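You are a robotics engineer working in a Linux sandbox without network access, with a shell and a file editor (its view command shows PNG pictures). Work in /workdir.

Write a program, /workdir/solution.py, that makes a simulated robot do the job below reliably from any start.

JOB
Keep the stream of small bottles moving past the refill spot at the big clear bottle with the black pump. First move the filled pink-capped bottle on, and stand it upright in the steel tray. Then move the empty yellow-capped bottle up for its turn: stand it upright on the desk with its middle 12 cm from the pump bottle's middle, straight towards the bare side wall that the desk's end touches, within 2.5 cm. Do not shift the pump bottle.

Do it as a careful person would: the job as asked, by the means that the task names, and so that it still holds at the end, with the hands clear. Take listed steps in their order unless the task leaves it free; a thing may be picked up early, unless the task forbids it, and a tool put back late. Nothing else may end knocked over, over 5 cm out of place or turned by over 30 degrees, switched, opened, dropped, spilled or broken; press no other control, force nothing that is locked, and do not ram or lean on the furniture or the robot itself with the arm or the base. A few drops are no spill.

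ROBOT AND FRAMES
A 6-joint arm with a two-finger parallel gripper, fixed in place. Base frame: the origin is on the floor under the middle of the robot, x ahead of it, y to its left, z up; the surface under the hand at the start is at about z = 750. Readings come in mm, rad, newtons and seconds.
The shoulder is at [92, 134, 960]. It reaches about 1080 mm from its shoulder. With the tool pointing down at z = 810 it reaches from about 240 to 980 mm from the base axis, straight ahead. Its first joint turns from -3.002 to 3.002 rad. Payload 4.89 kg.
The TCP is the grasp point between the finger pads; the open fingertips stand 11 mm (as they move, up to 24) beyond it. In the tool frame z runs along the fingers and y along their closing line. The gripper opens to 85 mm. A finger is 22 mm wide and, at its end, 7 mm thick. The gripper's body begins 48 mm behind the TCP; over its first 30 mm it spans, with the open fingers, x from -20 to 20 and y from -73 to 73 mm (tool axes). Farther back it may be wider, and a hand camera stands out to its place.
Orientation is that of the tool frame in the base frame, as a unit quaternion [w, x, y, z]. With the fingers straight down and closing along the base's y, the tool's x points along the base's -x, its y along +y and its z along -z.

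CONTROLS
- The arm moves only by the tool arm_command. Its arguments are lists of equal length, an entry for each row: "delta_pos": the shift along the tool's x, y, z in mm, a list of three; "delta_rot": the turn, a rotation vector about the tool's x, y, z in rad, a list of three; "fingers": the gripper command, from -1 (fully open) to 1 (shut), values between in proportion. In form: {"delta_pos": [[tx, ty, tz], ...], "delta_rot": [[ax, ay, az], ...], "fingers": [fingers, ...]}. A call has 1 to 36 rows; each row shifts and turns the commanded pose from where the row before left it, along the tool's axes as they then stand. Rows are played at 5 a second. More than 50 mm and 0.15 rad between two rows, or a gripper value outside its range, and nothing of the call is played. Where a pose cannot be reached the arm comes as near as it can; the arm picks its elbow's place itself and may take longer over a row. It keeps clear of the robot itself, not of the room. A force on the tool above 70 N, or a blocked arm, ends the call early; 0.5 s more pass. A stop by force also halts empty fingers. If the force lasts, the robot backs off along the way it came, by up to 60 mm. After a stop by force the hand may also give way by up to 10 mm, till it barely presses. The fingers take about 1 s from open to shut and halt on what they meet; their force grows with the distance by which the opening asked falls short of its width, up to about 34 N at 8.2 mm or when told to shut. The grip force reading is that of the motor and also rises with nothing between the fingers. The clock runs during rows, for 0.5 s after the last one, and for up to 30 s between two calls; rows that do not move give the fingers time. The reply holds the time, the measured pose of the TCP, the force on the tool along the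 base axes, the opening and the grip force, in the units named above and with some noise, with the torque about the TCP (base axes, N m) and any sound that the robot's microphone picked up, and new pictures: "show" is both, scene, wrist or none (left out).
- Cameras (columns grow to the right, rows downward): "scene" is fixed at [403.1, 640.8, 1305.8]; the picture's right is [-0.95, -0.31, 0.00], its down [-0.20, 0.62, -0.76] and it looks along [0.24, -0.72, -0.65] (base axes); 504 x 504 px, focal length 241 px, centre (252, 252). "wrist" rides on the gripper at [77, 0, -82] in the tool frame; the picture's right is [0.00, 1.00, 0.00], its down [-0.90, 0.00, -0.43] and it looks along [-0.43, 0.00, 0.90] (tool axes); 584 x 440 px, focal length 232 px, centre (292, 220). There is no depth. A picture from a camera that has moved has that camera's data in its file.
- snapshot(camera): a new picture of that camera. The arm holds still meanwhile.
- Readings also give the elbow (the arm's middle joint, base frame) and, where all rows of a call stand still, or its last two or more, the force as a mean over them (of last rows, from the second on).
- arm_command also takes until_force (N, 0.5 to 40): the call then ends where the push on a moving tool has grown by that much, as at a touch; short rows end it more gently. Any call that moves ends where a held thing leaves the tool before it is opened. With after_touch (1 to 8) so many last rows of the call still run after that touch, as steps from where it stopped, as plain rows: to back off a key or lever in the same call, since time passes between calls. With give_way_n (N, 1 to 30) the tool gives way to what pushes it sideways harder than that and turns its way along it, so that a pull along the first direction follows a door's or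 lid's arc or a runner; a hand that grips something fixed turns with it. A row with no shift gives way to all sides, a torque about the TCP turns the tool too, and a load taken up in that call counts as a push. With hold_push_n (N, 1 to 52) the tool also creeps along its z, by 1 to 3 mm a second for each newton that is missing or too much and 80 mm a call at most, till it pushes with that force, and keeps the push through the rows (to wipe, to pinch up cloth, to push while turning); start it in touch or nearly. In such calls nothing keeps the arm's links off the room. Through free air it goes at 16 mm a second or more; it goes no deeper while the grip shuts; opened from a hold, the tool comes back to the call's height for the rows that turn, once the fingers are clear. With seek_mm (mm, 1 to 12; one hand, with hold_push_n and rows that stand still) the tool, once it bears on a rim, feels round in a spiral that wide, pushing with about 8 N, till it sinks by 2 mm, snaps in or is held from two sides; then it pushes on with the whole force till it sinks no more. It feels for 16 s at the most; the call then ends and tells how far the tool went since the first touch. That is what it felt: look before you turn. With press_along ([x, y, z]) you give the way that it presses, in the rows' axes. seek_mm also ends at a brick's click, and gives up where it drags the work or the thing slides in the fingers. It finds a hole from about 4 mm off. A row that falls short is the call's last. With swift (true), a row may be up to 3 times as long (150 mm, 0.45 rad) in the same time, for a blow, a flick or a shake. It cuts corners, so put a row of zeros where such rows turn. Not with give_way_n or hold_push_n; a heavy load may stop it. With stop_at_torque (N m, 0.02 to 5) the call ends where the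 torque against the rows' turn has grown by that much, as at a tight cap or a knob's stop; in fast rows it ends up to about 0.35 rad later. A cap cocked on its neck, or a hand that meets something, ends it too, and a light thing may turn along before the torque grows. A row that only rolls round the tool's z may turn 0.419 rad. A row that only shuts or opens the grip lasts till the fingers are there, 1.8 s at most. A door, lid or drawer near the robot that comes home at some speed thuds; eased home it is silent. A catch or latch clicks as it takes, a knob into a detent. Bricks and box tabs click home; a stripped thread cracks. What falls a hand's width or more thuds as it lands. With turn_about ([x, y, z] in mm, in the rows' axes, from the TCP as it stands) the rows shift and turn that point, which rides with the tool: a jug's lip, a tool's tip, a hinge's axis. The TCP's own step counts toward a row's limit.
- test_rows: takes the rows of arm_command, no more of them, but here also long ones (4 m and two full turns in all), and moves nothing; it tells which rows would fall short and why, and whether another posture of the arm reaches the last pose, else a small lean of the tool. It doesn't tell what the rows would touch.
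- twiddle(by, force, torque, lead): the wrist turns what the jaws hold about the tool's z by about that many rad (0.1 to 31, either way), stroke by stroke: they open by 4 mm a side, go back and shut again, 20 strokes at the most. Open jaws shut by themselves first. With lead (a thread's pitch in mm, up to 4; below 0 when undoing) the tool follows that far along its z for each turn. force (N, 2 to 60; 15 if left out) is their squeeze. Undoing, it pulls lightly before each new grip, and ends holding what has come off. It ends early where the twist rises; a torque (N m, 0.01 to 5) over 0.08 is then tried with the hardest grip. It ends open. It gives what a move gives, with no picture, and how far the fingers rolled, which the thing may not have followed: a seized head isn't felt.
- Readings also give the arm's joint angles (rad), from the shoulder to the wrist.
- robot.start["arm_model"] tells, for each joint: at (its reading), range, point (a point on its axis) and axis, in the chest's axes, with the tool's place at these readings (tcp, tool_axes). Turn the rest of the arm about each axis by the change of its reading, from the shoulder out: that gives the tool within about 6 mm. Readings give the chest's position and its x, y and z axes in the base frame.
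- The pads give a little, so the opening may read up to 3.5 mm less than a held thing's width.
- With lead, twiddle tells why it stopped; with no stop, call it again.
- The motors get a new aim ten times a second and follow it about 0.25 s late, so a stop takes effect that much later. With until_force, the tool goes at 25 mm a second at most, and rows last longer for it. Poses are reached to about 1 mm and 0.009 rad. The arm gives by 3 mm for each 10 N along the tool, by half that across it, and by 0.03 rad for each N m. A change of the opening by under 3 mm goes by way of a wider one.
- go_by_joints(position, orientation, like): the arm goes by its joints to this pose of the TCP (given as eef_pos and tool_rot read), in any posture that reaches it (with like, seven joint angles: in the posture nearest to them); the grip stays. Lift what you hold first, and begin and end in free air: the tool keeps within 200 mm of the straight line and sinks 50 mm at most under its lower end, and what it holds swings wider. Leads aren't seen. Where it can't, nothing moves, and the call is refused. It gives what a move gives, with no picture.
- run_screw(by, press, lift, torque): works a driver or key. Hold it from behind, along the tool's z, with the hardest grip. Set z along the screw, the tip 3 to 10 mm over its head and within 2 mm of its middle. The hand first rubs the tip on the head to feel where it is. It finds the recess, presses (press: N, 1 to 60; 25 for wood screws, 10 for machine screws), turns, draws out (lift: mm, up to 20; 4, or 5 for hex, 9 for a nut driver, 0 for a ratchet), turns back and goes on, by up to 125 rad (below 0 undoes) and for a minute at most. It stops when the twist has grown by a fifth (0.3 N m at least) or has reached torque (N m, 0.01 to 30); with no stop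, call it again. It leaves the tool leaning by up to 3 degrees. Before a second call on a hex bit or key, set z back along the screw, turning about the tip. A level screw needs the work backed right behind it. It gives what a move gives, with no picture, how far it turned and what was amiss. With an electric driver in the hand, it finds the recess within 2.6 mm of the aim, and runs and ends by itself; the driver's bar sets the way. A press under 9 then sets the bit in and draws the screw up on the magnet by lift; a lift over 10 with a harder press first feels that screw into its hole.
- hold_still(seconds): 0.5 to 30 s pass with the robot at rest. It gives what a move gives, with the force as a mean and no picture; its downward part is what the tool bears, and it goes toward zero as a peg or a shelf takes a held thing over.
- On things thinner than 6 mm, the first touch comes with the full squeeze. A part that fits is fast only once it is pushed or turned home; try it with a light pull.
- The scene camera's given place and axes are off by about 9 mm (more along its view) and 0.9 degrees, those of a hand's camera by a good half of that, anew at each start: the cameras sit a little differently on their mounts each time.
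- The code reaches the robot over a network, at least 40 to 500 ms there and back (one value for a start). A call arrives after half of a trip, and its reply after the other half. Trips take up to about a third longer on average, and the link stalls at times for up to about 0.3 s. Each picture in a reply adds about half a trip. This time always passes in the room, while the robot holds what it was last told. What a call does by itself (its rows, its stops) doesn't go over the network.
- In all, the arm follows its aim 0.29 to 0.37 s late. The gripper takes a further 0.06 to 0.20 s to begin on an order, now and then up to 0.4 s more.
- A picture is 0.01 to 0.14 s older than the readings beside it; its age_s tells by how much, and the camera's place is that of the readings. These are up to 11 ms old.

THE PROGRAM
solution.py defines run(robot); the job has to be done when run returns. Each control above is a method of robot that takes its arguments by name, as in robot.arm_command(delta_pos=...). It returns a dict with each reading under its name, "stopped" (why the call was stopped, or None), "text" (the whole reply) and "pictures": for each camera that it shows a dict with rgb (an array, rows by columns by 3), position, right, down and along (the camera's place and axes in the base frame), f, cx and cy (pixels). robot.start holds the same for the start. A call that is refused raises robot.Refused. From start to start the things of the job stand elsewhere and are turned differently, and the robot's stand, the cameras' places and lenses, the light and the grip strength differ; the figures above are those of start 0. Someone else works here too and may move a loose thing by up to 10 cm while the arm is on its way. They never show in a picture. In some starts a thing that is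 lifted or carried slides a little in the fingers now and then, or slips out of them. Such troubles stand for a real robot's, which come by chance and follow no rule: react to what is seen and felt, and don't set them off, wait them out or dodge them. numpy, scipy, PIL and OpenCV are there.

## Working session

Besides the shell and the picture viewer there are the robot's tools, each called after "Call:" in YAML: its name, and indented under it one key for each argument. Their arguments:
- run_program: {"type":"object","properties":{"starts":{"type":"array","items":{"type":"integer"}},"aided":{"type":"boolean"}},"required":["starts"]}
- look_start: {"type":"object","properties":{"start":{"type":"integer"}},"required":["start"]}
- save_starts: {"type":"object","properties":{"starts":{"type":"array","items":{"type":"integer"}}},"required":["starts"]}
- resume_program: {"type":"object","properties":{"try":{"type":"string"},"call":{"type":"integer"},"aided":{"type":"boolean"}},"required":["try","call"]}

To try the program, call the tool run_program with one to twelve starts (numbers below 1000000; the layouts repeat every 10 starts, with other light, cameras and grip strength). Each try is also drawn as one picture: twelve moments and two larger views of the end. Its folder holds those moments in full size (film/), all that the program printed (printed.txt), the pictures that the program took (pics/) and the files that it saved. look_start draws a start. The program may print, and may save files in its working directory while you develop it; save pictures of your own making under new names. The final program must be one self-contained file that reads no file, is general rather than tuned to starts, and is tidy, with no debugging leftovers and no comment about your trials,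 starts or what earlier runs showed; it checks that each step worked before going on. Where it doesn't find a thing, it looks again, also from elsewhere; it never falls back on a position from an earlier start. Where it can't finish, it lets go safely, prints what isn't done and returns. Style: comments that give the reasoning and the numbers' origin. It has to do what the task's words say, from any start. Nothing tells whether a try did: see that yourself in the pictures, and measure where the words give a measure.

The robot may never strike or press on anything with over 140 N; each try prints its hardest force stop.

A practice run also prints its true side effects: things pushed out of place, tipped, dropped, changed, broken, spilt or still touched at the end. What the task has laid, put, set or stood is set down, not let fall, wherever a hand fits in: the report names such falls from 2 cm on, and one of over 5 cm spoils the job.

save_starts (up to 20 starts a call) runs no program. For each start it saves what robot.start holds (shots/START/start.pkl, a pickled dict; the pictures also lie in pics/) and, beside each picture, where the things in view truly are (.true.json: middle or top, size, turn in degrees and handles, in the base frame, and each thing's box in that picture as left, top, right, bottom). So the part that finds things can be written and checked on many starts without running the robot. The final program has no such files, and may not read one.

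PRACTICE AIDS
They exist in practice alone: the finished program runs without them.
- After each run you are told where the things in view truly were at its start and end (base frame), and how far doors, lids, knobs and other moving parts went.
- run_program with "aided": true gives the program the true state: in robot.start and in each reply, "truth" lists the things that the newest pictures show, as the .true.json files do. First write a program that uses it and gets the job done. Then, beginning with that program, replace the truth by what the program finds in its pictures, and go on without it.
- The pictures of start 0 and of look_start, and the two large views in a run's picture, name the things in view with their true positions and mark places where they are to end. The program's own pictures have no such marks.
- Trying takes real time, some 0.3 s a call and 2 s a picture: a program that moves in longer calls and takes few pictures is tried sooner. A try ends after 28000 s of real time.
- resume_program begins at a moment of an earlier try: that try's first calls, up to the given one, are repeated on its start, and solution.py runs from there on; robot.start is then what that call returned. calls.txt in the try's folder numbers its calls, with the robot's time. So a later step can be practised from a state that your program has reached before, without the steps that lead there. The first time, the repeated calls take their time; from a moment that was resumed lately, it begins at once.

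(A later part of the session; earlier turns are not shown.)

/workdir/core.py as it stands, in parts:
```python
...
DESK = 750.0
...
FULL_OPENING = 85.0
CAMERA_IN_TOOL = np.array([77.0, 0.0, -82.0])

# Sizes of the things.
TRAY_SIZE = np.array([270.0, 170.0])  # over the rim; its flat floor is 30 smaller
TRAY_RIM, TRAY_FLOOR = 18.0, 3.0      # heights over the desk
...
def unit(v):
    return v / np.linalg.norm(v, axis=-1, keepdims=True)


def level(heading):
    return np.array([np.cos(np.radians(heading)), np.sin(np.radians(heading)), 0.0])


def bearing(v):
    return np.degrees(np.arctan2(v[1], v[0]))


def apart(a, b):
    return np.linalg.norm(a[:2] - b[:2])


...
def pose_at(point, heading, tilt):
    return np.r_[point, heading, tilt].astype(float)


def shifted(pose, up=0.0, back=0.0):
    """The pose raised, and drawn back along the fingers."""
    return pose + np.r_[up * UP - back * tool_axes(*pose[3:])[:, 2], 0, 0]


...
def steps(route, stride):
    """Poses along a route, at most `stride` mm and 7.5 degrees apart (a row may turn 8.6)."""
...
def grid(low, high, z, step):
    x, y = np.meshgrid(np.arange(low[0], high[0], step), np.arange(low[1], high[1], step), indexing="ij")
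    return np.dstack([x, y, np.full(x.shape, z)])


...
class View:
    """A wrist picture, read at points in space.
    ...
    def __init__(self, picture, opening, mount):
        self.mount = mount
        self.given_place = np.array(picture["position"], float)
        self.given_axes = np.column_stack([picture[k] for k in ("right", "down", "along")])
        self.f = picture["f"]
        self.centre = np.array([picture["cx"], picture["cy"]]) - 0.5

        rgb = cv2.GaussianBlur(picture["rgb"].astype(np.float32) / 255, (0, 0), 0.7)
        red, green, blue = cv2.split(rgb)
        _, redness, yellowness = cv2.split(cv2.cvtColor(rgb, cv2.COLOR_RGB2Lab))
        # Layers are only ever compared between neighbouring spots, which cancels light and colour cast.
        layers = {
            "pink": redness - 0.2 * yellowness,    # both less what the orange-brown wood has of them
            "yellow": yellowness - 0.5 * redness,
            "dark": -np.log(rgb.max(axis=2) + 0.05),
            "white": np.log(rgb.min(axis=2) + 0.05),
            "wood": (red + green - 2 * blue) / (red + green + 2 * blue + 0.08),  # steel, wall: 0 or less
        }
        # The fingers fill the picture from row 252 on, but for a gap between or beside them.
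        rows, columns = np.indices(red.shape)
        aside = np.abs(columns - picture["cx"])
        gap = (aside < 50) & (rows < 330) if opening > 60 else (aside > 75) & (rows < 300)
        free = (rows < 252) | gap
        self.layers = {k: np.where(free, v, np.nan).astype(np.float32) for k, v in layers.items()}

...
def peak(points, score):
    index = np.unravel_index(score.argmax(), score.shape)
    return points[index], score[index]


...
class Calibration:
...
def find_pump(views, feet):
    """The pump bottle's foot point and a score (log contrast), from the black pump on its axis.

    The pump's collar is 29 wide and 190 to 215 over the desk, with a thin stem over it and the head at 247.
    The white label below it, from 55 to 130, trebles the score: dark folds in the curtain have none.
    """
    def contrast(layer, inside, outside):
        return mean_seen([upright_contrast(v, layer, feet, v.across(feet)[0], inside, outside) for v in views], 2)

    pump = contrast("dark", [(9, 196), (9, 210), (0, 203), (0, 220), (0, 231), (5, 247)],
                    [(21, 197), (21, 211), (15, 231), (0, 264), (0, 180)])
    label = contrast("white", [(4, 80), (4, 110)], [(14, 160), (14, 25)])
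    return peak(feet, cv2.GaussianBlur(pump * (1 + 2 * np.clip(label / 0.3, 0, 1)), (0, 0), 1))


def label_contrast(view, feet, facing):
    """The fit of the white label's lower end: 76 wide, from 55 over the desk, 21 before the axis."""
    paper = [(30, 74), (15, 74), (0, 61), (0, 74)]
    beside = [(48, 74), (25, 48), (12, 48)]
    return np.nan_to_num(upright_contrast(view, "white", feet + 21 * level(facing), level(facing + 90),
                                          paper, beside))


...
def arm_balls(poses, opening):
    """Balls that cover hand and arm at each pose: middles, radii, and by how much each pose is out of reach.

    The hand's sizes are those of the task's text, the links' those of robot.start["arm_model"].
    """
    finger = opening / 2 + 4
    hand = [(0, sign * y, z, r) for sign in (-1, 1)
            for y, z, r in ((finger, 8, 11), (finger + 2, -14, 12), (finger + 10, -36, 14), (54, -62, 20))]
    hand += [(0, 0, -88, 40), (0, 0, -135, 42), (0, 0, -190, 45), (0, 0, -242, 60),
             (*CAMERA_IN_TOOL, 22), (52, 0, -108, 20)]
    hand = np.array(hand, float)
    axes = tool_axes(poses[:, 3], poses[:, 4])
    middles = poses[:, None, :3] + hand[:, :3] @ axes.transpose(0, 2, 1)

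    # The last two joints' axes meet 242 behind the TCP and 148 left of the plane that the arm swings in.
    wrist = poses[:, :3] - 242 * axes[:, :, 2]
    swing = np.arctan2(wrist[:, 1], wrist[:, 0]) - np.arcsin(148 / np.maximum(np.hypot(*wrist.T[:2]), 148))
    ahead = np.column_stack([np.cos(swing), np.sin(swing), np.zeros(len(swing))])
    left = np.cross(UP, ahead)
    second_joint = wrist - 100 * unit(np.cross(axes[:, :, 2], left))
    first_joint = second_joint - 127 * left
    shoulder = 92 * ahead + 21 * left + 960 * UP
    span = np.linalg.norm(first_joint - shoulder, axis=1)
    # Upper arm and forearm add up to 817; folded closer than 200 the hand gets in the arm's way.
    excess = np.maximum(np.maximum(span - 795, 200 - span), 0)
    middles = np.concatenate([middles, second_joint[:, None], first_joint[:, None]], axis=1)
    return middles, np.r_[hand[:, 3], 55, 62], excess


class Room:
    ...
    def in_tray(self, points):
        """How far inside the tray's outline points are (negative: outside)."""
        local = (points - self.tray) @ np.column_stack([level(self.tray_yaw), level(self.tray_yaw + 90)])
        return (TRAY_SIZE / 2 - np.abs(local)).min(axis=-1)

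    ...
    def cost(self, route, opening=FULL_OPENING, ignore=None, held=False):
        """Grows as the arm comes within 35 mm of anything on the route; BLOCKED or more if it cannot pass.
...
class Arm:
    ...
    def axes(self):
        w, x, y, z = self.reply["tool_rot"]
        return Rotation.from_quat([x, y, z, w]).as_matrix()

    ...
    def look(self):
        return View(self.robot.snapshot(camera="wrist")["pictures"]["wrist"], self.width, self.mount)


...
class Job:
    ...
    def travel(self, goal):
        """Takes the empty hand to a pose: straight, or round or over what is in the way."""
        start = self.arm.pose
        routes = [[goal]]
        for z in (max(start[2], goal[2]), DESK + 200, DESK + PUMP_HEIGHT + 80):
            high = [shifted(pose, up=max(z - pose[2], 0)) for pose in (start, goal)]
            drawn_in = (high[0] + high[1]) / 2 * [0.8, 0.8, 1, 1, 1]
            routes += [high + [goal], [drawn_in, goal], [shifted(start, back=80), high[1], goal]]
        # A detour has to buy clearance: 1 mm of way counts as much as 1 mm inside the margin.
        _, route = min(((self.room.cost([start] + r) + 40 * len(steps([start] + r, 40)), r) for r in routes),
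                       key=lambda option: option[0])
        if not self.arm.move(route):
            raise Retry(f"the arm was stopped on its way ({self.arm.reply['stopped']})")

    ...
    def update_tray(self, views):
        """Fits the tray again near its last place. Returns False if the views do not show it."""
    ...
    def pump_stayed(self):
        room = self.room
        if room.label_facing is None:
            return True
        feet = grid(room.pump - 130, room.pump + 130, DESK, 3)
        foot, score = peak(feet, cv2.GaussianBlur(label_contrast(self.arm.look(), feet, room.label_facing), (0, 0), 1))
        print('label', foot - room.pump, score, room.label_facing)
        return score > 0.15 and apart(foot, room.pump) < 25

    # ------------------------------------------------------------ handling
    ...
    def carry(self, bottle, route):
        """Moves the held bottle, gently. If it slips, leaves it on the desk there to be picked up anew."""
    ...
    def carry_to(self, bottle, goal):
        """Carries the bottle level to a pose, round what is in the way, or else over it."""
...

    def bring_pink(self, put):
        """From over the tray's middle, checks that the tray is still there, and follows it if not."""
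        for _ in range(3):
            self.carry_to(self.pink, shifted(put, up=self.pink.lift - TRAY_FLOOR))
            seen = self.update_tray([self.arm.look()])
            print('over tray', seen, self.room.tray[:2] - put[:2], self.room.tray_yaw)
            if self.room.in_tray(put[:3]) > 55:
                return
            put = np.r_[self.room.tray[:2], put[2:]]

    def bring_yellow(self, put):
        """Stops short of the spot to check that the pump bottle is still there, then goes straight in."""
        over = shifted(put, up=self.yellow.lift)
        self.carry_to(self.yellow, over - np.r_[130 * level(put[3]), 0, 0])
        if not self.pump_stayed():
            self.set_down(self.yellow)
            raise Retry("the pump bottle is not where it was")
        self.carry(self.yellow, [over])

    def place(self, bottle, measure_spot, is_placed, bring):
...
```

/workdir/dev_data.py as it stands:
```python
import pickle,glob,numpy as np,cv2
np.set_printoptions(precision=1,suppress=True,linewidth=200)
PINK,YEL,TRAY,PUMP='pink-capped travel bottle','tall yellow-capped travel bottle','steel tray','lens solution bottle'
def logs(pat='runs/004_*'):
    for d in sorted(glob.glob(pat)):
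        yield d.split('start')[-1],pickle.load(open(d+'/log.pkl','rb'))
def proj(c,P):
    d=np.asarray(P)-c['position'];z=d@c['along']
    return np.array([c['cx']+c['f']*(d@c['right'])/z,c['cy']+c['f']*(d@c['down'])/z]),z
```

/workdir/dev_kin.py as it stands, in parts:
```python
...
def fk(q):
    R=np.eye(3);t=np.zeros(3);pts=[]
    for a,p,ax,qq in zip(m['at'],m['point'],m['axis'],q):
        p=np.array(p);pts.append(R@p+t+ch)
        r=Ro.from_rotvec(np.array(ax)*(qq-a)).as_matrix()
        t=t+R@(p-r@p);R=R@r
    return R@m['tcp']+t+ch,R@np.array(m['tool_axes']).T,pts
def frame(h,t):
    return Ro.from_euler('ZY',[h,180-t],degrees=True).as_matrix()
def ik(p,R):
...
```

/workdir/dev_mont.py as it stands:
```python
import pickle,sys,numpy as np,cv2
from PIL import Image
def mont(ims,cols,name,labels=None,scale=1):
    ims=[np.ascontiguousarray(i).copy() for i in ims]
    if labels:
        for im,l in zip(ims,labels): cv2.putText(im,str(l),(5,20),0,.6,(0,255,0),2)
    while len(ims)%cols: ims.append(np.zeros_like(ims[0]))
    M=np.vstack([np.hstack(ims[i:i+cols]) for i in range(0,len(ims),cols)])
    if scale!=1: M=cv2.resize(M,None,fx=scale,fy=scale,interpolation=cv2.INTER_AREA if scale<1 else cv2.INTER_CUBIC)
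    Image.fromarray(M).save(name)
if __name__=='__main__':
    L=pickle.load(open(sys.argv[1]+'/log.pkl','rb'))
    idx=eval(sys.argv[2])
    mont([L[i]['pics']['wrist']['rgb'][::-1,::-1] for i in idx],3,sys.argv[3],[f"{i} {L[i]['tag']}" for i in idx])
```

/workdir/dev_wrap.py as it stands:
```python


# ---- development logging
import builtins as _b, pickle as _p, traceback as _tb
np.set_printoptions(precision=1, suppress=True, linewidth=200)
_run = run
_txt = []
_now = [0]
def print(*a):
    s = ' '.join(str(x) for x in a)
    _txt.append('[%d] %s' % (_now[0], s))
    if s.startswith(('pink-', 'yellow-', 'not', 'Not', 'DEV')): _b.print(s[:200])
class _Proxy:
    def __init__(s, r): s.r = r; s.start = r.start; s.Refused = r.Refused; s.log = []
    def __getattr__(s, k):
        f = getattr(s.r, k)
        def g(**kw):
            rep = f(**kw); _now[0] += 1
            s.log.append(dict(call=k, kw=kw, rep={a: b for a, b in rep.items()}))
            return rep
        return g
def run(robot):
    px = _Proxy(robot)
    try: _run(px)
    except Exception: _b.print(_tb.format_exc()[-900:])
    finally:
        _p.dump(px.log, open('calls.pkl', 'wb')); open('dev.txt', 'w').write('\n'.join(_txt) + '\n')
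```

View /workdir/pics/m.png

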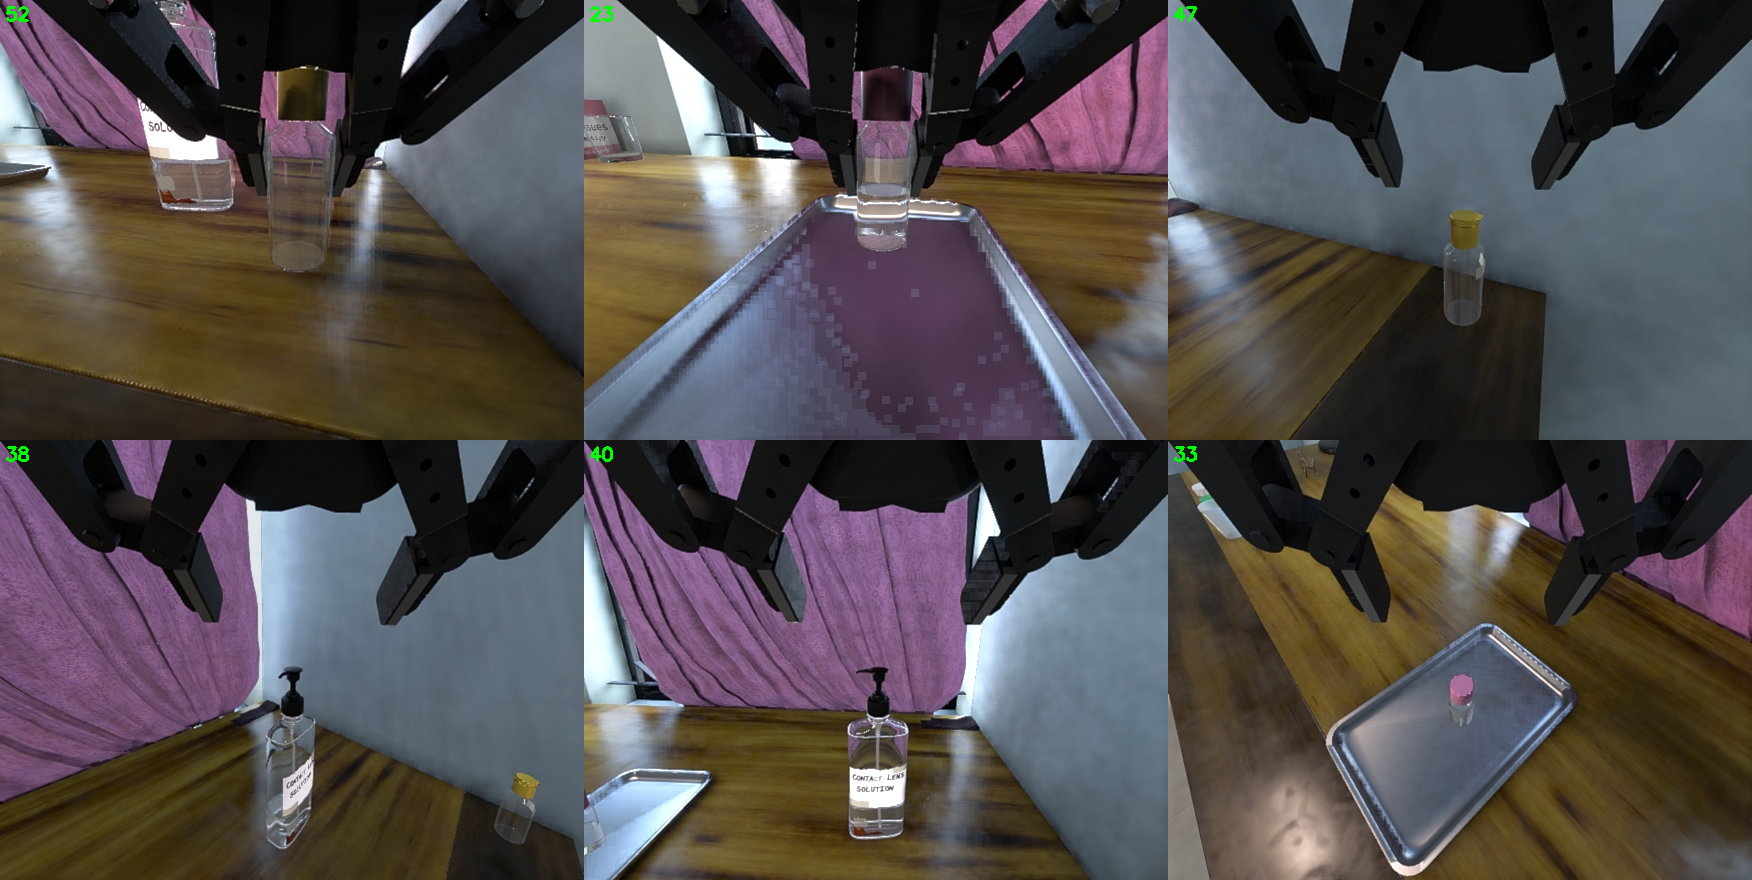

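```bash
cd /workdir && python - <<'E'
s=open('core.py').read()
s=s.replace('''    label = contrast("white", [(4, 80), (4, 110)], [(14, 160), (14, 25)])
''','''    # Spread out, the label's score does not pull the peak towards the bottle's front.
    label = cv2.dilate(contrast("white", [(4, 80), (4, 110)], [(14, 160), (14, 25)]), np.ones((15, 15), np.uint8))
''')
s=s.replace('''    paper = [(30, 74), (15, 74), (0, 61), (0, 74)]
    beside = [(48, 74), (25, 48), (12, 48)]''','''    paper = [(29, 65), (15, 65), (0, 65)]
    beside = [(49, 65), (25, 45), (12, 45)]''')
a=s.index("    # The last two joints' axes meet"); b=s.index("    middles = np.concatenate([middles, second_joint")
s=s[:a]+'''    # The last two joints' axes meet 242 behind the TCP and 134 left of the arm's upright axis.
    wrist = poses[:, :3] - 242 * axes[:, :, 2]
    x, y, _ = (wrist - ARM_ROOT).T
    left = level(np.degrees(np.arctan2(y, x) - np.arcsin(134 / np.maximum(np.hypot(x, y), 134))) + 90)
    second_joint = wrist - 100 * unit(np.cross(axes[:, :, 2], left))
    first_joint = second_joint - 127 * left
    span = np.linalg.norm(first_joint - ARM_ROOT, axis=1)
    # Upper arm and forearm add up to 817; folded closer than 200 the hand gets in the arm's way.
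    excess = np.maximum(np.maximum(span - 808, 200 - span), 0)
'''+s[b:]
s=s.replace('''CAMERA_IN_TOOL = np.array([77.0, 0.0, -82.0])
''','''CAMERA_IN_TOOL = np.array([77.0, 0.0, -82.0])
ARM_ROOT = np.array([60.0, 0.0, 960.0])  # the first joint's axis at shoulder height
''')
s=s.replace('''    return np.array([np.cos(np.radians(heading)), np.sin(np.radians(heading)), 0.0])
''','''    angle = np.radians(heading)
    return np.stack([np.cos(angle), np.sin(angle), np.zeros_like(angle)], -1)
''')
a=s.index('    def bring_pink(self, put):'); b=s.index('    def bring_yellow')
s=s[:a]+'''    def bring_pink(self, put):
        """Stops short of the tray's middle to check that the tray is still there, and follows it if not."""
        over = shifted(put, up=self.pink.lift - TRAY_FLOOR)
        self.carry_to(self.pink, over - np.r_[110 * level(put[3]), 0, 0])
        seen = self.update_tray([self.arm.look()])
        print('over tray', seen, self.room.tray[:2] - put[:2], self.room.tray_yaw)
        if self.room.in_tray(over[:3]) < 60:
            over[:2] = self.room.tray[:2]
        self.carry_to(self.pink, over)

'''+s[b:]
s=s.replace('''        feet = grid(room.pump - 130, room.pump + 130, DESK, 3)
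        foot, score = peak(feet, cv2.GaussianBlur(label_contrast(self.arm.look(), feet, room.label_facing), (0, 0), 1))
        print('label', foot - room.pump, score, room.label_facing)
        return score > 0.15 and apart(foot, room.pump) < 25
''','''        feet = grid(room.pump - 9, room.pump + 10, DESK, 3)
        view = self.arm.look()
        print('label', label_contrast(view, feet, room.label_facing).max(), room.label_facing)
        return label_contrast(view, feet, room.label_facing).max() > 0.15
''')
s=s.replace('''        gap = (aside < 50) & (rows < 330) if opening > 60 else (aside > 75) & (rows < 300)
''','''        between = (aside < 50) & (rows < 330)
        beside = (aside > 75) & (rows < np.maximum(300, 210 + 0.65 * aside))
        gap = between if opening > 60 else beside
''')
open('core.py','w').write(s)
E
cat > dev_t8.py <<'E'
import pickle,numpy as np,dev_kin
from core import *
import core
np.set_printoptions(precision=2,suppress=True,linewidth=200)
rng=np.random.default_rng(0)
for _ in range(6):
    p=np.array([rng.uniform(600,950),rng.uniform(-400,300),rng.uniform(800,1000)]);h=bearing(p)+rng.uniform(-70,70);t=rng.uniform(0,45)
    q,e=dev_kin.ik(p,dev_kin.frame(h,t));P=dev_kin.fk(q)[2]
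    m,r,ex=arm_balls(np.array([[*p,h,t]]),60);print(round(e,1),round(q[3],2),P[4]-m[0,-1],P[5]-m[0,-2],ex)
L=pickle.load(open('runs/006_start0/calls.pkl','rb'))
mount=np.array([4,-.5,-7.6,0,0,0])
for i in (52,72,91,110):
    v=View(L[i-1]['rep']['pictures']['wrist'],34,mount)
    T=np.array([858,-277,750.])
    feet=grid(T-60,T+61,DESK,10);print(i,label_contrast(v,grid(T-9,T+10,DESK,3),186).max())
print(label_contrast(v,feet,186))
E
python dev_t8.py; python dev_t5.py | grep -v '^\[' | sed 's/.*wall/wall/' | cut -c1-200
```

```text
0.0 1.35 [0.05 0.06 0.09] [0.05 0.03 0.11] [0.]
0.0 1.43 [-0.02  0.02  0.09] [-0.01 -0.01  0.12] [0.]
0.0 0.58 [0.05 0.05 0.09] [0.06 0.02 0.11] [0.]
0.0 1.89 [0.   0.05 0.1 ] [0.03 0.02 0.12] [0.]
0.0 1.98 [ 0.01 -0.04  0.09] [-0.01 -0.05  0.11] [0.]
0.0 1.62 [-0.01  0.01  0.1 ] [ 0.03 -0.01  0.12] [0.]
52 0.0
72 0.0
91 0.0
110 0.1440031
[[ 0.    0.    0.    0.   -0.52 -0.8  -0.68 -0.55 -0.71 -0.99 -0.95 -1.15 -1.33]
 [ 0.    0.    0.    0.    0.   -0.51 -0.88 -0.74 -0.61 -0.72 -1.06 -0.94 -1.15]
 [ 0.    0.    0.    0.    0.   -0.51 -0.68 -1.18 -0.84 -0.7  -0.69 -0.89 -0.9 ]
 [ 0.    0.    0.    0.    0.    0.   -0.68 -1.05 -1.46 -1.12 -0.82 -0.86 -0.9 ]
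 [ 0.    0.    0.    0.    0.    0.   -0.34 -0.8  -1.32 -1.51 -1.24 -0.89 -0.86]
 [ 0.    0.    0.    0.    0.    0.    0.   -0.28 -0.75 -1.33 -1.32 -1.13 -0.83]
 [ 0.    0.    0.    0.    0.    0.    0.    0.03 -0.34 -0.66 -1.21 -1.19 -1.1 ]
 [ 0.    0.    0.    0.    0.    0.    0.    0.   -0.06 -0.47 -0.43 -0.98 -0.75]
 [ 0.    0.    0.    0.    0.    0.    0.    0.    0.53 -0.05 -0.48 -0.34 -0.84]
 [ 0.    0.    0.    0.    0.    0.    0.    0.    0.    0.3  -0.07 -0.31 -0.32]
 [ 0.    0.    0.    0.    0.    0.    0.    0.    0.    0.64  0.13 -0.08 -0.28]
 [ 0.    0.    0.    0.    0.    0.    0.    0.    0.    0.    0.39  0.07 -0.12]
 [ 0.    0.    0.    0.    0.    0.    0.    0.    0.    0.    0.52  0.33 -0.02]]
wall -89.5 -548 0.72 pump [ 8. -4.] 0.49 tray [-6. -8.] -6 0.38 t3.7 1[-1.2  0. ] 1[-0.9  0.1] pump [ 1.5 -0.5] 2.66 over [ 2. -2.] -3 0.43
wall -89.5 -546 0.68 pump [8. 1.] 1.01 tray [6. 5.] -6 0.52 t3.8 1[-0.4  0.3] 1[-0.5  0.1] pump [-0.5 -0.5] 3.66 over [ 2. -2.] -3 0.33
wall -90.0 -550 0.80 pump [4. 0.] 0.67 tray [-6.  0.] -6 0.40 t3.6 1[-1.3  0.5] 1[-0.5  0.2] pump [-0.5 -0.5] 2.81 over [ 6. -2.] 0 0.43
wall -90.0 -496 0.83 pump [6. 2.] 1.32 tray [4. 2.] -6 0.33 t3.5 1[-0.9  0.1] 1[-0.8  0.4] pump [-0.5 -0.5] 2.51 over [2. 2.] 0 0.42
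wall -89.5 -546 0.77 pump [-8.  6.] 1.14 tray [-6. -2.] 0 0.54 t3.4 1[-1.1  0.4] 1[-0.6  0.2] pump [-0.5 -0.5] 3.99 over [ 2. -2.] 0 0.36
wall -90.0 -500 0.85 pump [2. 2.] 2.35 tray [-4.  2.] -6 0.45 t4.2 1[-1.   0.8] 1[-0.9  1.3] pump [-2.5  1.5] 3.64 over [ 2. -2.] -3 0.41
wall -89.5 -502 0.83 pump [-2. -2.] 0.86 tray [ -4. -10.] -6 0.37 t3.6 1[ 0.  -0.3] 1[0.2 0.1] pump [ 1.5 -0.5] 3.55 over [6. 2.] 0 0.40
wall -89.5 -548 0.78 pump [4. 3.] 2.12 tray [-2.  3.] -6 0.60 t3.3 1[-0.4  0.7] 1[-0.3  0.5] pump [-2.5  1.5] 4.34 over [ 2. -2.] -3 0.33
wall -89.5 -502 0.83 pump [ 6. -2.] 0.81 tray [ -4. -10.] -6 0.35 t3.4 1[-0.1 -0.1] 1[0.3 0.1] pump [ 1.5 -0.5] 3.18 over [ 2. -2.] 0 0.38
wall -89.5 -596 0.74 pump [2. 3.] 1.33 tray [ 4. -1.] -6 0.40 t5.2 1[-0.7 -0.2] 1[-0.9  0.5] pump [ 1.5 -0.5] 3.50 over [ 2. -2.] -6 0.38
wall -90.5 -504 0.84 pump [ 4. -2.] 1.66 tray [ 6. -2.] -6 0.47 t4.6 1[-0.1  1. ] 1[0.2 0.5] pump [ 1.5 -0.5] 3.44 over [ 6. -2.] 0 0.41
wall -89.5 -598 0.73 pump [-12.   6.] 0.45 tray [-6. -6.] -6 0.48 t3.4 1[-1.1  0.3] 1[-0.7  0.4] pump [-0.5 -0.5] 2.98 over [ 2. -2.] 0 0.34
```

```bash
cd /workdir && python - <<'E'
s=open('core.py').read()
s=s.replace('''        self.carry_to(self.yellow, over - np.r_[130 * level(put[3]), 0, 0])
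''','''        along_wall = bearing(self.room.wall_normal) + 90
        # Turned 10 degrees to the wall, the camera sees the label beside the fingers.
        self.carry_to(self.yellow, pose_at(over[:3] - 120 * level(along_wall), along_wall - 10, over[4]))
''')
s=s.replace('''        self.carry(self.yellow, [over])
''','''        self.carry_to(self.yellow, over)
''')
s=s.replace('''        _, route = min(((self.room.cost([start] + r) + 40 * len(steps([start] + r, 40)), r) for r in routes),
                       key=lambda option: option[0])
''','''        c, route = min(((self.room.cost([start] + r) + 40 * len(steps([start] + r, 40)), r) for r in routes),
                       key=lambda option: option[0])
        if c > 3000: print('travel cost', c, route)
''')
open('core.py','w').write(s)
E
cat core.py dev_wrap.py > solution.py
cat > dev_res.py <<'E'
import sys,glob,re
for d in sorted(glob.glob('runs/'+sys.argv[1]+'_*')):
    t=open(d+'/dev.txt').read().split('\n')
    print('==',d); print('\n'.join(l[:170] for l in t if re.search(sys.argv[2],l)))
E
```

```text
(no output)
```

Call:
run_program:
  starts: [20,21,22,23,24,25,26,27,28,29]
  aided: true

```text
start 20: the program ran to its end; ended at 117 s after 72 calls; force stops 0; side effects: none; picture: runs/007_start20/film.png
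truly, at the start (base frame, mm): pink-capped travel bottle middle [700.0, -111.0, 790.0], turned -90.0 degrees; steel tray top [800.0, 119.0, 753.0], turned -2.0 degrees; tall yellow-capped travel bottle middle [600.0, -497.0, 797.0], turned -79.0 degrees; desk top top [860.0, -20.0, 750.0], turned -90.0 degrees; lens solution bottle middle [858.0, -277.0, 856.0], turned -83.0 degrees; pink flip lid middle [700.0, -111.0, 837.0], turned to -0.0 degrees (shut 0.0, open 150.0); bottle cap middle [700.0, -111.0, 824.0], turned -90.0 degrees; screw pump middle [858.0, -277.0, 865.0], turned -83.0 degrees; yellow flip lid middle [600.0, -497.0, 850.0], turned to -0.0 degrees (shut 0.0, open 150.0); bottle cap middle [600.0, -497.0, 837.0], turned -79.0 degrees
truly, at the end (base frame, mm): pink-capped travel bottle middle [805.0, 120.0, 794.0], turned -72.0 degrees; steel tray top [800.0, 119.0, 753.0], turned -2.0 degrees; tall yellow-capped travel bottle middle [859.0, -398.0, 797.0], turned -3.0 degrees; desk top top [860.0, -20.0, 750.0], turned -90.0 degrees; lens solution bottle middle [858.0, -277.0, 856.0], turned -83.0 degrees; pump head middle [858.0, -275.0, 998.0], slid to -0.0 (shut 0.0, open 13.0); screw pump middle [858.0, -277.0, 865.0], turned -83.0 degrees
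truly, parts that move: pink flip lid turns from 0 (shut) to 150 (open) degrees: -0 at the start, -0 to -0 on the way, -0 at the end; yellow flip lid turns from 0 (shut) to 150 (open) degrees: -0 at the start, -0 to -0 on the way, -0 at the end; pump head slides from 0 (shut) to 13 (open) mm: -0 at the start, -0 to -0 on the way, -0 at the end

start 21: the program ran to its end; ended at 124 s after 72 calls; force stops 0; side effects: none; picture: runs/007_start21/film.png
truly, at the start (base frame, mm): pink-capped travel bottle middle [728.0, 70.0, 790.0], turned -90.0 degrees; steel tray top [828.0, 300.0, 753.0], turned -2.0 degrees; tall yellow-capped travel bottle middle [697.0, -203.0, 797.0], turned 21.0 degrees; desk top top [960.0, -20.0, 750.0], turned -90.0 degrees; lens solution bottle middle [886.0, -96.0, 856.0], turned -83.0 degrees; yellow flip lid middle [697.0, -203.0, 850.0], turned to -0.0 degrees (shut 0.0, open 150.0); bottle cap middle [697.0, -203.0, 837.0], turned 21.0 degrees; screw pump middle [886.0, -96.0, 865.0], turned -83.0 degrees
truly, at the end (base frame, mm): pink-capped travel bottle middle [830.0, 302.0, 794.0], turned -76.0 degrees; steel tray top [828.0, 300.0, 753.0], turned -2.0 degrees; tall yellow-capped travel bottle middle [887.0, -216.0, 797.0], turned 59.0 degrees; desk top top [960.0, -20.0, 750.0], turned -90.0 degrees; lens solution bottle middle [886.0, -96.0, 856.0], turned -83.0 degrees; pump head middle [886.0, -94.0, 998.0], slid to -0.0 (shut 0.0, open 13.0); screw pump middle [886.0, -96.0, 865.0], turned -83.0 degrees
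truly, parts that move: yellow flip lid turns from 0 (shut) to 150 (open) degrees: -0 at the start, -0 to -0 on the way, -0 at the end; pink flip lid turns from 0 (shut) to 150 (open) degrees: -0 at the start, -0 to -0 on the way, -0 at the end; pump head slides from 0 (shut) to 13 (open) mm: -0 at the start, -0 to -0 on the way, -0 at the end; top desk drawer slides from 0 (shut) to 390 (open) mm: 0 at the start, 0 to 0 on the way, 0 at the end

start 22: the program ran to its end; ended at 122 s after 72 calls; force stops 0; side effects: none; picture: runs/007_start22/film.png
truly, at the start (base frame, mm): pink-capped travel bottle middle [750.0, 188.0, 790.0], turned -90.0 degrees; steel tray top [850.0, 418.0, 753.0], turned -2.0 degrees; tall yellow-capped travel bottle middle [688.0, -88.0, 797.0], turned 161.0 degrees; desk top top [910.0, 30.0, 750.0], turned -90.0 degrees; lens solution bottle middle [908.0, 22.0, 856.0], turned -83.0 degrees; pink flip lid middle [750.0, 188.0, 837.0], turned to -0.0 degrees (shut 0.0, open 150.0); bottle cap middle [750.0, 188.0, 824.0], turned -90.0 degrees; yellow flip lid middle [688.0, -88.0, 850.0], turned to -0.0 degrees (shut 0.0, open 150.0); bottle cap middle [688.0, -88.0, 837.0], turned 161.0 degrees; screw pump middle [908.0, 22.0, 865.0], turned -83.0 degrees
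truly, at the end (base frame, mm): pink-capped travel bottle middle [846.0, 419.0, 794.0], turned -80.0 degrees; steel tray top [850.0, 418.0, 753.0], turned -2.0 degrees; tall yellow-capped travel bottle middle [904.0, -99.0, 797.0], turned -176.0 degrees; desk top top [910.0, 30.0, 750.0], turned -90.0 degrees; lens solution bottle middle [908.0, 22.0, 856.0], turned -83.0 degrees
truly, parts that move: pink flip lid turns from 0 (shut) to 150 (open) degrees: -0 at the start, -0 to -0 on the way, -0 at the end; yellow flip lid turns from 0 (shut) to 150 (open) degrees: -0 at the start, -0 to -0 on the way, -0 at the end; pump head slides from 0 (shut) to 13 (open) mm: -0 at the start, -0 to -0 on the way, -0 at the end; top desk drawer slides from 0 (shut) to 390 (open) mm: 0 at the start, 0 to 0 on the way, 0 at the end; middle desk drawer slides from 0 (shut) to 390 (open) mm: 0 at the start, 0 to 0 on the way, 0 at the end

start 23: the program ran to its end; ended at 127 s after 72 calls; force stops 0; side effects: none; picture: runs/007_start23/film.png
truly, at the start (base frame, mm): pink-capped travel bottle middle [782.0, 120.0, 790.0], turned -90.0 degrees; steel tray top [882.0, 350.0, 753.0], turned -2.0 degrees; tall yellow-capped travel bottle middle [653.0, -80.0, 797.0], turned 124.0 degrees; desk top top [910.0, 30.0, 750.0], turned -90.0 degrees; lens solution bottle middle [940.0, -46.0, 856.0], turned -83.0 degrees; yellow flip lid middle [653.0, -80.0, 850.0], turned to -0.0 degrees (shut 0.0, open 150.0); bottle cap middle [653.0, -80.0, 837.0], turned 124.0 degrees; pink flip lid middle [782.0, 120.0, 837.0], turned to -0.0 degrees (shut 0.0, open 150.0); bottle cap middle [782.0, 120.0, 824.0], turned -90.0 degrees; screw pump middle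 [940.0, -46.0, 865.0], turned -83.0 degrees
truly, at the end (base frame, mm): pink-capped travel bottle middle [880.0, 350.0, 794.0], turned -77.0 degrees; steel tray top [882.0, 350.0, 753.0], turned -2.0 degrees; tall yellow-capped travel bottle middle [942.0, -165.0, 797.0], turned 152.0 degrees; desk top top [910.0, 30.0, 750.0], turned -90.0 degrees; lens solution bottle middle [940.0, -46.0, 856.0], turned -83.0 degrees
truly, parts that move: yellow flip lid turns from 0 (shut) to 150 (open) degrees: -0 at the start, -0 to -0 on the way, -0 at the end; pink flip lid turns from 0 (shut) to 150 (open) degrees: -0 at the start, -0 to -0 on the way, -0 at the end; pump head slides from 0 (shut) to 13 (open) mm: -0 at the start, -0 to -0 on the way, -0 at the end; top desk drawer slides from 0 (shut) to 390 (open) mm: 0 at the start, 0 to 0 on the way, 0 at the end

start 24: the program ran to its end; ended at 120 s after 72 calls; force stops 0; side effects: none; picture: runs/007_start24/film.png
truly, at the start (base frame, mm): pink-capped travel bottle middle [700.0, -93.0, 790.0], turned -90.0 degrees; steel tray top [800.0, 137.0, 753.0], turned -2.0 degrees; tall yellow-capped travel bottle middle [584.0, -384.0, 797.0], turned -13.0 degrees; desk top top [860.0, -20.0, 750.0], turned -90.0 degrees; lens solution bottle middle [858.0, -259.0, 856.0], turned -83.0 degrees; yellow flip lid middle [584.0, -384.0, 850.0], turned to -0.0 degrees (shut 0.0, open 150.0); bottle cap middle [584.0, -384.0, 837.0], turned -13.0 degrees; pump head middle [858.0, -257.0, 998.0], slid to -0.0 (shut 0.0, open 13.0); screw pump middle [858.0, -259.0, 865.0], turned -83.0 degrees
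truly, at the end (base frame, mm): pink-capped travel bottle middle [802.0, 138.0, 794.0], turned -72.0 degrees; steel tray top [800.0, 137.0, 753.0], turned -2.0 degrees; tall yellow-capped travel bottle middle [859.0, -378.0, 797.0], turned 36.0 degrees; desk top top [860.0, -20.0, 750.0], turned -90.0 degrees; lens solution bottle middle [858.0, -259.0, 856.0], turned -83.0 degrees; pump head middle [858.0, -257.0, 998.0], slid to -0.0 (shut 0.0, open 13.0); screw pump middle [858.0, -259.0, 865.0], turned -83.0 degrees
truly, parts that move: yellow flip lid turns from 0 (shut) to 150 (open) degrees: -0 at the start, -0 to -0 on the way, -0 at the end; pump head slides from 0 (shut) to 13 (open) mm: -0 at the start, -0 to -0 on the way, -0 at the end; pink flip lid turns from 0 (shut) to 150 (open) degrees: -0 at the start, -0 to -0 on the way, -0 at the end

start 25: the program ran to its end; ended at 113 s after 72 calls; force stops 0; side effects: none; picture: runs/007_start25/film.png
truly, at the start (base frame, mm): pink-capped travel bottle middle [814.0, 120.0, 790.0], turned -90.0 degrees; steel tray top [914.0, 350.0, 753.0], turned -2.0 degrees; tall yellow-capped travel bottle middle [743.0, -220.0, 797.0], turned 61.0 degrees; desk top top [910.0, 30.0, 750.0], turned -90.0 degrees; lens solution bottle middle [972.0, -46.0, 856.0], turned -83.0 degrees; pink flip lid middle [814.0, 120.0, 837.0], turned to -0.0 degrees (shut 0.0, open 150.0); bottle cap middle [814.0, 120.0, 824.0], turned -90.0 degrees
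truly, at the end (base frame, mm): pink-capped travel bottle middle [914.0, 350.0, 794.0], turned -78.0 degrees; steel tray top [914.0, 350.0, 753.0], turned -2.0 degrees; tall yellow-capped travel bottle middle [971.0, -166.0, 797.0], turned 98.0 degrees; desk top top [910.0, 30.0, 750.0], turned -90.0 degrees; lens solution bottle middle [972.0, -46.0, 856.0], turned -83.0 degrees
truly, parts that move: pink flip lid turns from 0 (shut) to 150 (open) degrees: -0 at the start, -0 to -0 on the way, -0 at the end; yellow flip lid turns from 0 (shut) to 150 (open) degrees: -0 at the start, -0 to -0 on the way, -0 at the end; pump head slides from 0 (shut) to 13 (open) mm: -0 at the start, -0 to -0 on the way, -0 at the end

start 26: the program ran to its end; ended at 114 s after 72 calls; force stops 0; side effects: none; picture: runs/007_start26/film.png
truly, at the start (base frame, mm): pink-capped travel bottle middle [750.0, 87.0, 790.0], turned -90.0 degrees; steel tray top [850.0, 317.0, 753.0], turned -2.0 degrees; tall yellow-capped travel bottle middle [699.0, -253.0, 797.0], turned 162.0 degrees; desk top top [910.0, -70.0, 750.0], turned -90.0 degrees; lens solution bottle middle [908.0, -79.0, 856.0], turned -83.0 degrees; yellow flip lid middle [699.0, -253.0, 850.0], turned to -0.0 degrees (shut 0.0, open 150.0); bottle cap middle [699.0, -253.0, 837.0], turned 162.0 degrees
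truly, at the end (base frame, mm): pink-capped travel bottle middle [848.0, 318.0, 794.0], turned -77.0 degrees; steel tray top [850.0, 317.0, 753.0], turned -2.0 degrees; tall yellow-capped travel bottle middle [910.0, -199.0, 797.0], turned -161.0 degrees; desk top top [910.0, -70.0, 750.0], turned -90.0 degrees; lens solution bottle middle [908.0, -79.0, 856.0], turned -83.0 degrees; pump head middle [908.0, -77.0, 998.0], slid to -0.0 (shut 0.0, open 13.0)
truly, parts that move: yellow flip lid turns from 0 (shut) to 150 (open) degrees: -0 at the start, -0 to -0 on the way, -0 at the end; pink flip lid turns from 0 (shut) to 150 (open) degrees: -0 at the start, -0 to -0 on the way, -0 at the end; pump head slides from 0 (shut) to 13 (open) mm: -0 at the start, -0 to -0 on the way, -0 at the end; top desk drawer slides from 0 (shut) to 390 (open) mm: 0 at the start, 0 to 0 on the way, 0 at the end; middle desk drawer slides from 0 (shut) to 390 (open) mm: 0 at the start, 0 to 0 on the way, 0 at the end

start 27: the program ran to its end; ended at 117 s after 72 calls; force stops 0; side effects: none; picture: runs/007_start27/film.png
truly, at the start (base frame, mm): pink-capped travel bottle middle [800.0, -104.0, 790.0], turned -90.0 degrees; steel tray top [900.0, 126.0, 753.0], turned -2.0 degrees; tall yellow-capped travel bottle middle [696.0, -291.0, 797.0], turned 42.0 degrees; desk top top [960.0, -20.0, 750.0], turned -90.0 degrees; lens solution bottle middle [958.0, -270.0, 856.0], turned -83.0 degrees; yellow flip lid middle [696.0, -291.0, 850.0], turned to -0.0 degrees (shut 0.0, open 150.0); bottle cap middle [696.0, -291.0, 837.0], turned 42.0 degrees
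truly, at the end (base frame, mm): pink-capped travel bottle middle [907.0, 126.0, 794.0], turned -74.0 degrees; steel tray top [900.0, 126.0, 753.0], turned -2.0 degrees; tall yellow-capped travel bottle middle [960.0, -391.0, 797.0], turned 73.0 degrees; desk top top [960.0, -20.0, 750.0], turned -90.0 degrees; lens solution bottle middle [958.0, -270.0, 856.0], turned -83.0 degrees
truly, parts that move: yellow flip lid turns from 0 (shut) to 150 (open) degrees: -0 at the start, -0 to -0 on the way, -0 at the end; pink flip lid turns from 0 (shut) to 150 (open) degrees: -0 at the start, -0 to -0 on the way, -0 at the end; pump head slides from 0 (shut) to 13 (open) mm: -0 at the start, -0 to -0 on the way, -0 at the end

start 28: the program ran to its end; ended at 114 s after 72 calls; force stops 0; side effects: none; picture: runs/007_start28/film.png
truly, at the start (base frame, mm): pink-capped travel bottle middle [700.0, 80.0, 790.0], turned -90.0 degrees; steel tray top [800.0, 310.0, 753.0], turned -2.0 degrees; tall yellow-capped travel bottle middle [663.0, -371.0, 797.0], turned 3.0 degrees; desk top top [860.0, 30.0, 750.0], turned -90.0 degrees; lens solution bottle middle [858.0, -86.0, 856.0], turned -83.0 degrees; yellow flip lid middle [663.0, -371.0, 850.0], turned to -0.0 degrees (shut 0.0, open 150.0); bottle cap middle [663.0, -371.0, 837.0], turned 3.0 degrees; bottle cap middle [700.0, 80.0, 824.0], turned -90.0 degrees; screw pump middle [858.0, -86.0, 865.0], turned -83.0 degrees
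truly, at the end (base frame, mm): pink-capped travel bottle middle [801.0, 314.0, 794.0], turned -75.0 degrees; steel tray top [800.0, 310.0, 753.0], turned -2.0 degrees; tall yellow-capped travel bottle middle [859.0, -207.0, 797.0], turned 49.0 degrees; desk top top [860.0, 30.0, 750.0], turned -90.0 degrees; lens solution bottle middle [858.0, -86.0, 856.0], turned -83.0 degrees; pump head middle [858.0, -84.0, 998.0], slid to -0.0 (shut 0.0, open 13.0); screw pump middle [858.0, -86.0, 865.0], turned -83.0 degrees
truly, parts that move: yellow flip lid turns from 0 (shut) to 150 (open) degrees: -0 at the start, -0 to -0 on the way, -0 at the end; pink flip lid turns from 0 (shut) to 150 (open) degrees: -0 at the start, -0 to -0 on the way, -0 at the end; pump head slides from 0 (shut) to 13 (open) mm: -0 at the start, -0 to -0 on the way, -0 at the end

start 29: the program ran to its end; ended at 140 s after 78 calls; force stops 0; side effects: none; picture: runs/007_start29/film.png
truly, at the start (base frame, mm): pink-capped travel bottle middle [832.0, 20.0, 790.0], turned -90.0 degrees; steel tray top [932.0, 250.0, 753.0], turned -2.0 degrees; tall yellow-capped travel bottle middle [778.0, -419.0, 797.0], turned -121.0 degrees; lens solution bottle middle [990.0, -146.0, 856.0], turned -83.0 degrees; bottle cap middle [832.0, 20.0, 824.0], turned -90.0 degrees; steel tray middle [932.0, 250.0, 759.0], turned 0.0 degrees
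truly, at the end (base frame, mm): pink-capped travel bottle middle [937.0, 250.0, 794.0], turned -76.0 degrees; steel tray top [932.0, 250.0, 753.0], turned -2.0 degrees; tall yellow-capped travel bottle middle [991.0, -267.0, 797.0], turned -73.0 degrees; desk top top [960.0, -70.0, 750.0], turned -90.0 degrees; lens solution bottle middle [990.0, -146.0, 856.0], turned -83.0 degrees
truly, parts that move: yellow flip lid turns from 0 (shut) to 150 (open) degrees: -0 at the start, -0 to -0 on the way, -0 at the end; pump head slides from 0 (shut) to 13 (open) mm: -0 at the start, -0 to -0 on the way, -0 at the end; pink flip lid turns from 0 (shut) to 150 (open) degrees: -0 at the start, -0 to -0 on the way, -0 at the end; top desk drawer slides from 0 (shut) to 390 (open) mm: 0 at the start, 0 to 0 on the way, 0 at the end
```

```bash
cd /workdir && cp core.py core_v1.py && python - <<'E'
import glob,re
import numpy as np
for d in sorted(glob.glob('runs/007_*')):
    t=open(d+'/dev.txt').read().split('\n')
    g=lambda k,i=-1:[l.split()[i][:5] for l in t if re.match(r'\[\d+\] '+k,l)]
    print(d[-2:],'sp',g('survey pump'),'np',g('near pump'),'nt',g('near tray'),'pre',g('pre'),'lab',g('label',2),'down',g('down',2))
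    for l in t:
        if re.search('over tray|final|travel|slip',l): print('    ',l[:200].replace('array',''))
E
cat runs/007_start29/dev.txt | tail -12
```

```text
20 sp ['1.809', '1.576'] np ['3.671', '3.919'] nt ['0.683', '0.368', '0.694'] pre ['0.717', '1.189'] lab ['1.038'] down ['0.399', '-0.10']
     [23] over tray True [-10.   2.] 0
     [72] final [([-0.6, -0.1, -1.5]), ([-0.6, -0.9,  0.2]), ([-2., -2.,  0.]), ([ 4., -2.,  0.])]
21 sp ['0.748', '0.700'] np ['2.652', '2.688'] nt ['0.584', '0.500', '0.564'] pre ['0.561', '4.526'] lab ['0.823'] down ['0.399', '-1.0']
     [23] over tray True [-6. -2.] 0
     [72] final [([-0.1,  0.4, -1.5]), ([-2.2,  0.9,  0.5]), ([-6.,  2.,  0.]), ([4., 0., 0.])]
22 sp ['1.264', '1.291'] np ['2.477', '2.546'] nt ['0.580', '0.577', '0.582'] pre ['0.731', '0.091'] lab ['1.006'] down ['-2.10', '-6.89']
     [23] over tray True [ -2. -10.] -6
     [72] final [([-2.9, -0.1, -0.3]), ([ 0.2, -0.4, -0.7]), ([-2., -2.,  0.]), ([ 2., -2.,  0.])]
23 sp ['1.110', '1.023'] np ['3.127', '3.262'] nt ['0.643', '0.534', '0.615'] pre ['1.183', '1.234'] lab ['0.966'] down ['1.399', '-0.89']
     [23] over tray True [-2. -2.] 0
     [72] final [([-0.4, -0. , -1.7]), ([ 0.4,  0. , -0.2]), ([-2., -2.,  0.]), ([ 4., -2.,  0.])]
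24 sp ['1.500', '1.605'] np ['3.309', '3.378'] nt ['0.751', '0.381', '0.747'] pre ['0.926', '2.591'] lab ['0.904'] down ['0.100', '-0.5']
     [23] over tray True [-6. -2.] 0
     [72] final [([ 1.3, -0. , -0.3]), ([-0.7,  1.9, -0.2]), ([-2.,  2.,  0.]), ([ 4., -2.,  0.])]
25 sp ['1.054', '1.103'] np ['3.919', '3.683'] nt ['0.591', '0.519', '0.605'] pre ['0.416', '5.376'] lab ['0.914'] down ['1.299', '0.0']
     [23] over tray True [-2. -2.] 0
     [72] final [([-0.6,  0.9, -3. ]), ([ 1.5, -0.1, -1.2]), ([-2., -6.,  0.]), ([ 4., -2.,  0.])]
26 sp ['1.228', '1.262'] np ['3.109', '3.127'] nt ['0.619', '0.462', '0.578'] pre ['0.691', '5.338'] lab ['0.944'] down ['1.399', '0.899']
     [23] over tray True [-6. -2.] 0
     [72] final [([-0. ,  0.1, -1.9]), ([ 2.9, -0.8, -0.7]), ([-2.,  2.,  0.]), ([-2.,  0.,  0.])]
27 sp ['1.001', '1.327'] np ['3.084', '3.129'] nt ['0.698', '0.352', '0.703'] pre ['1.003', '5.236'] lab ['1.152'] down ['1.899', '-0.20']
     [23] over tray True [-10.   2.] 0
     [72] final [([-0.1,  0.4, -0.9]), ([-2.1,  2.1, -0.5]), ([-2., -2.,  0.]), ([-10.,   2.,   0.])]
28 sp ['1.246', '1.043'] np ['2.854', '3.029'] nt ['0.658', '0.514', '0.654'] pre ['0.944', '5.575'] lab ['0.959'] down ['2.799', '0.899']
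     [23] over tray True [-6. -6.] 0
     [72] final [([ 1.8,  0.9, -1.2]), ([-0.7,  0.1,  1.3]), ([-2., -2.,  0.]), ([ 0., -2.,  0.])]
29 sp ['2.430', '2.218', '0.001'] np ['3.350', '3.419'] nt ['0.603', '0.495', '0.592'] pre ['0.723', '4.874'] lab ['1.041'] down ['1.200', '1.0']
     [29] over tray True [-10.  -2.] 0
     [78] final [([ 1.2, -0.9, -0.7]), ([ 0.8, -0.2,  0.6]), ([-2., -6.,  0.]), ([0., 0., 0.])]
[47] near pump [ 990. -146.  750.] 3.35066988336318
[51] located yellow [ 777.3 -418.4  838.7] spot [ 990. -266.  750.] [-0.6 -2.1 -8.4  0.  -0.  -0. ]
[51] plan [ 777.3 -418.4  810.   -28.3   40. ] [ 990. -266.  810.   20.   40.]
[54] pre 4.874030671855333
[59] label 1.0412253 190
[61] down 1.0 34.8
[68] near pump [ 990. -146.  750.] 3.4195446029335463
[72] located yellow [ 990.1 -265.8  838.3] spot [ 990. -266.  750.] [-0.7 -2.4 -8.4  0.  -0.  -0. ]
[78] survey pump [ 750. -544.  750.] 0.0011095726706753643
[78] survey tray [934. 244. 768.] -6 0.43512282 caps [937.3 249.5 828. ] [ 990.9 -266.   838.9]
[78] final [array([ 1.2, -0.9, -0.7]), array([ 0.8, -0.2,  0.6]), array([-2., -6.,  0.]), array([0., 0., 0.])]
[78] done
```

```bash
cd /workdir && head -8 runs/007_start29/dev.txt; python - <<'E'
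import pickle,numpy as np,glob
from dev_mont import mont
L=pickle.load(open('runs/007_start29/calls.pkl','rb'))
idx=(3,5,7,74,76,78)
ims=[L[i-1]['rep']['pictures']['wrist']['rgb'][::-1,::-1] for i in idx]
mont(ims,3,'pics/m.png',idx)
E
```

```text
[7] survey pump [502. 304. 750.] 2.4300802429622863e-08
[7] survey tray [934. 244. 768.] -6 0.4150856 caps [836.5  22.8 826. ] [ 782.8 -418.6  838.2]
[13] survey pump [ 994. -148.  750.] 2.2183517121338987
[13] survey tray [934. 244. 768.] -6 0.48103672 caps [832.3  20.5 826.1] [ 777.9 -418.3  839.4]
[17] near tray [936. 250. 768.] 0 0.6035676
[21] located pink [831.6  20.1 826. ] spot [936. 250. 768.] [-0.7 -1.2 -8.1  0.  -0.  -0. ]
[21] plan [831.6  20.1 797.    1.4  40. ] [936. 250. 800.  15.  40.]
[24] pre 0.723897555507846
```

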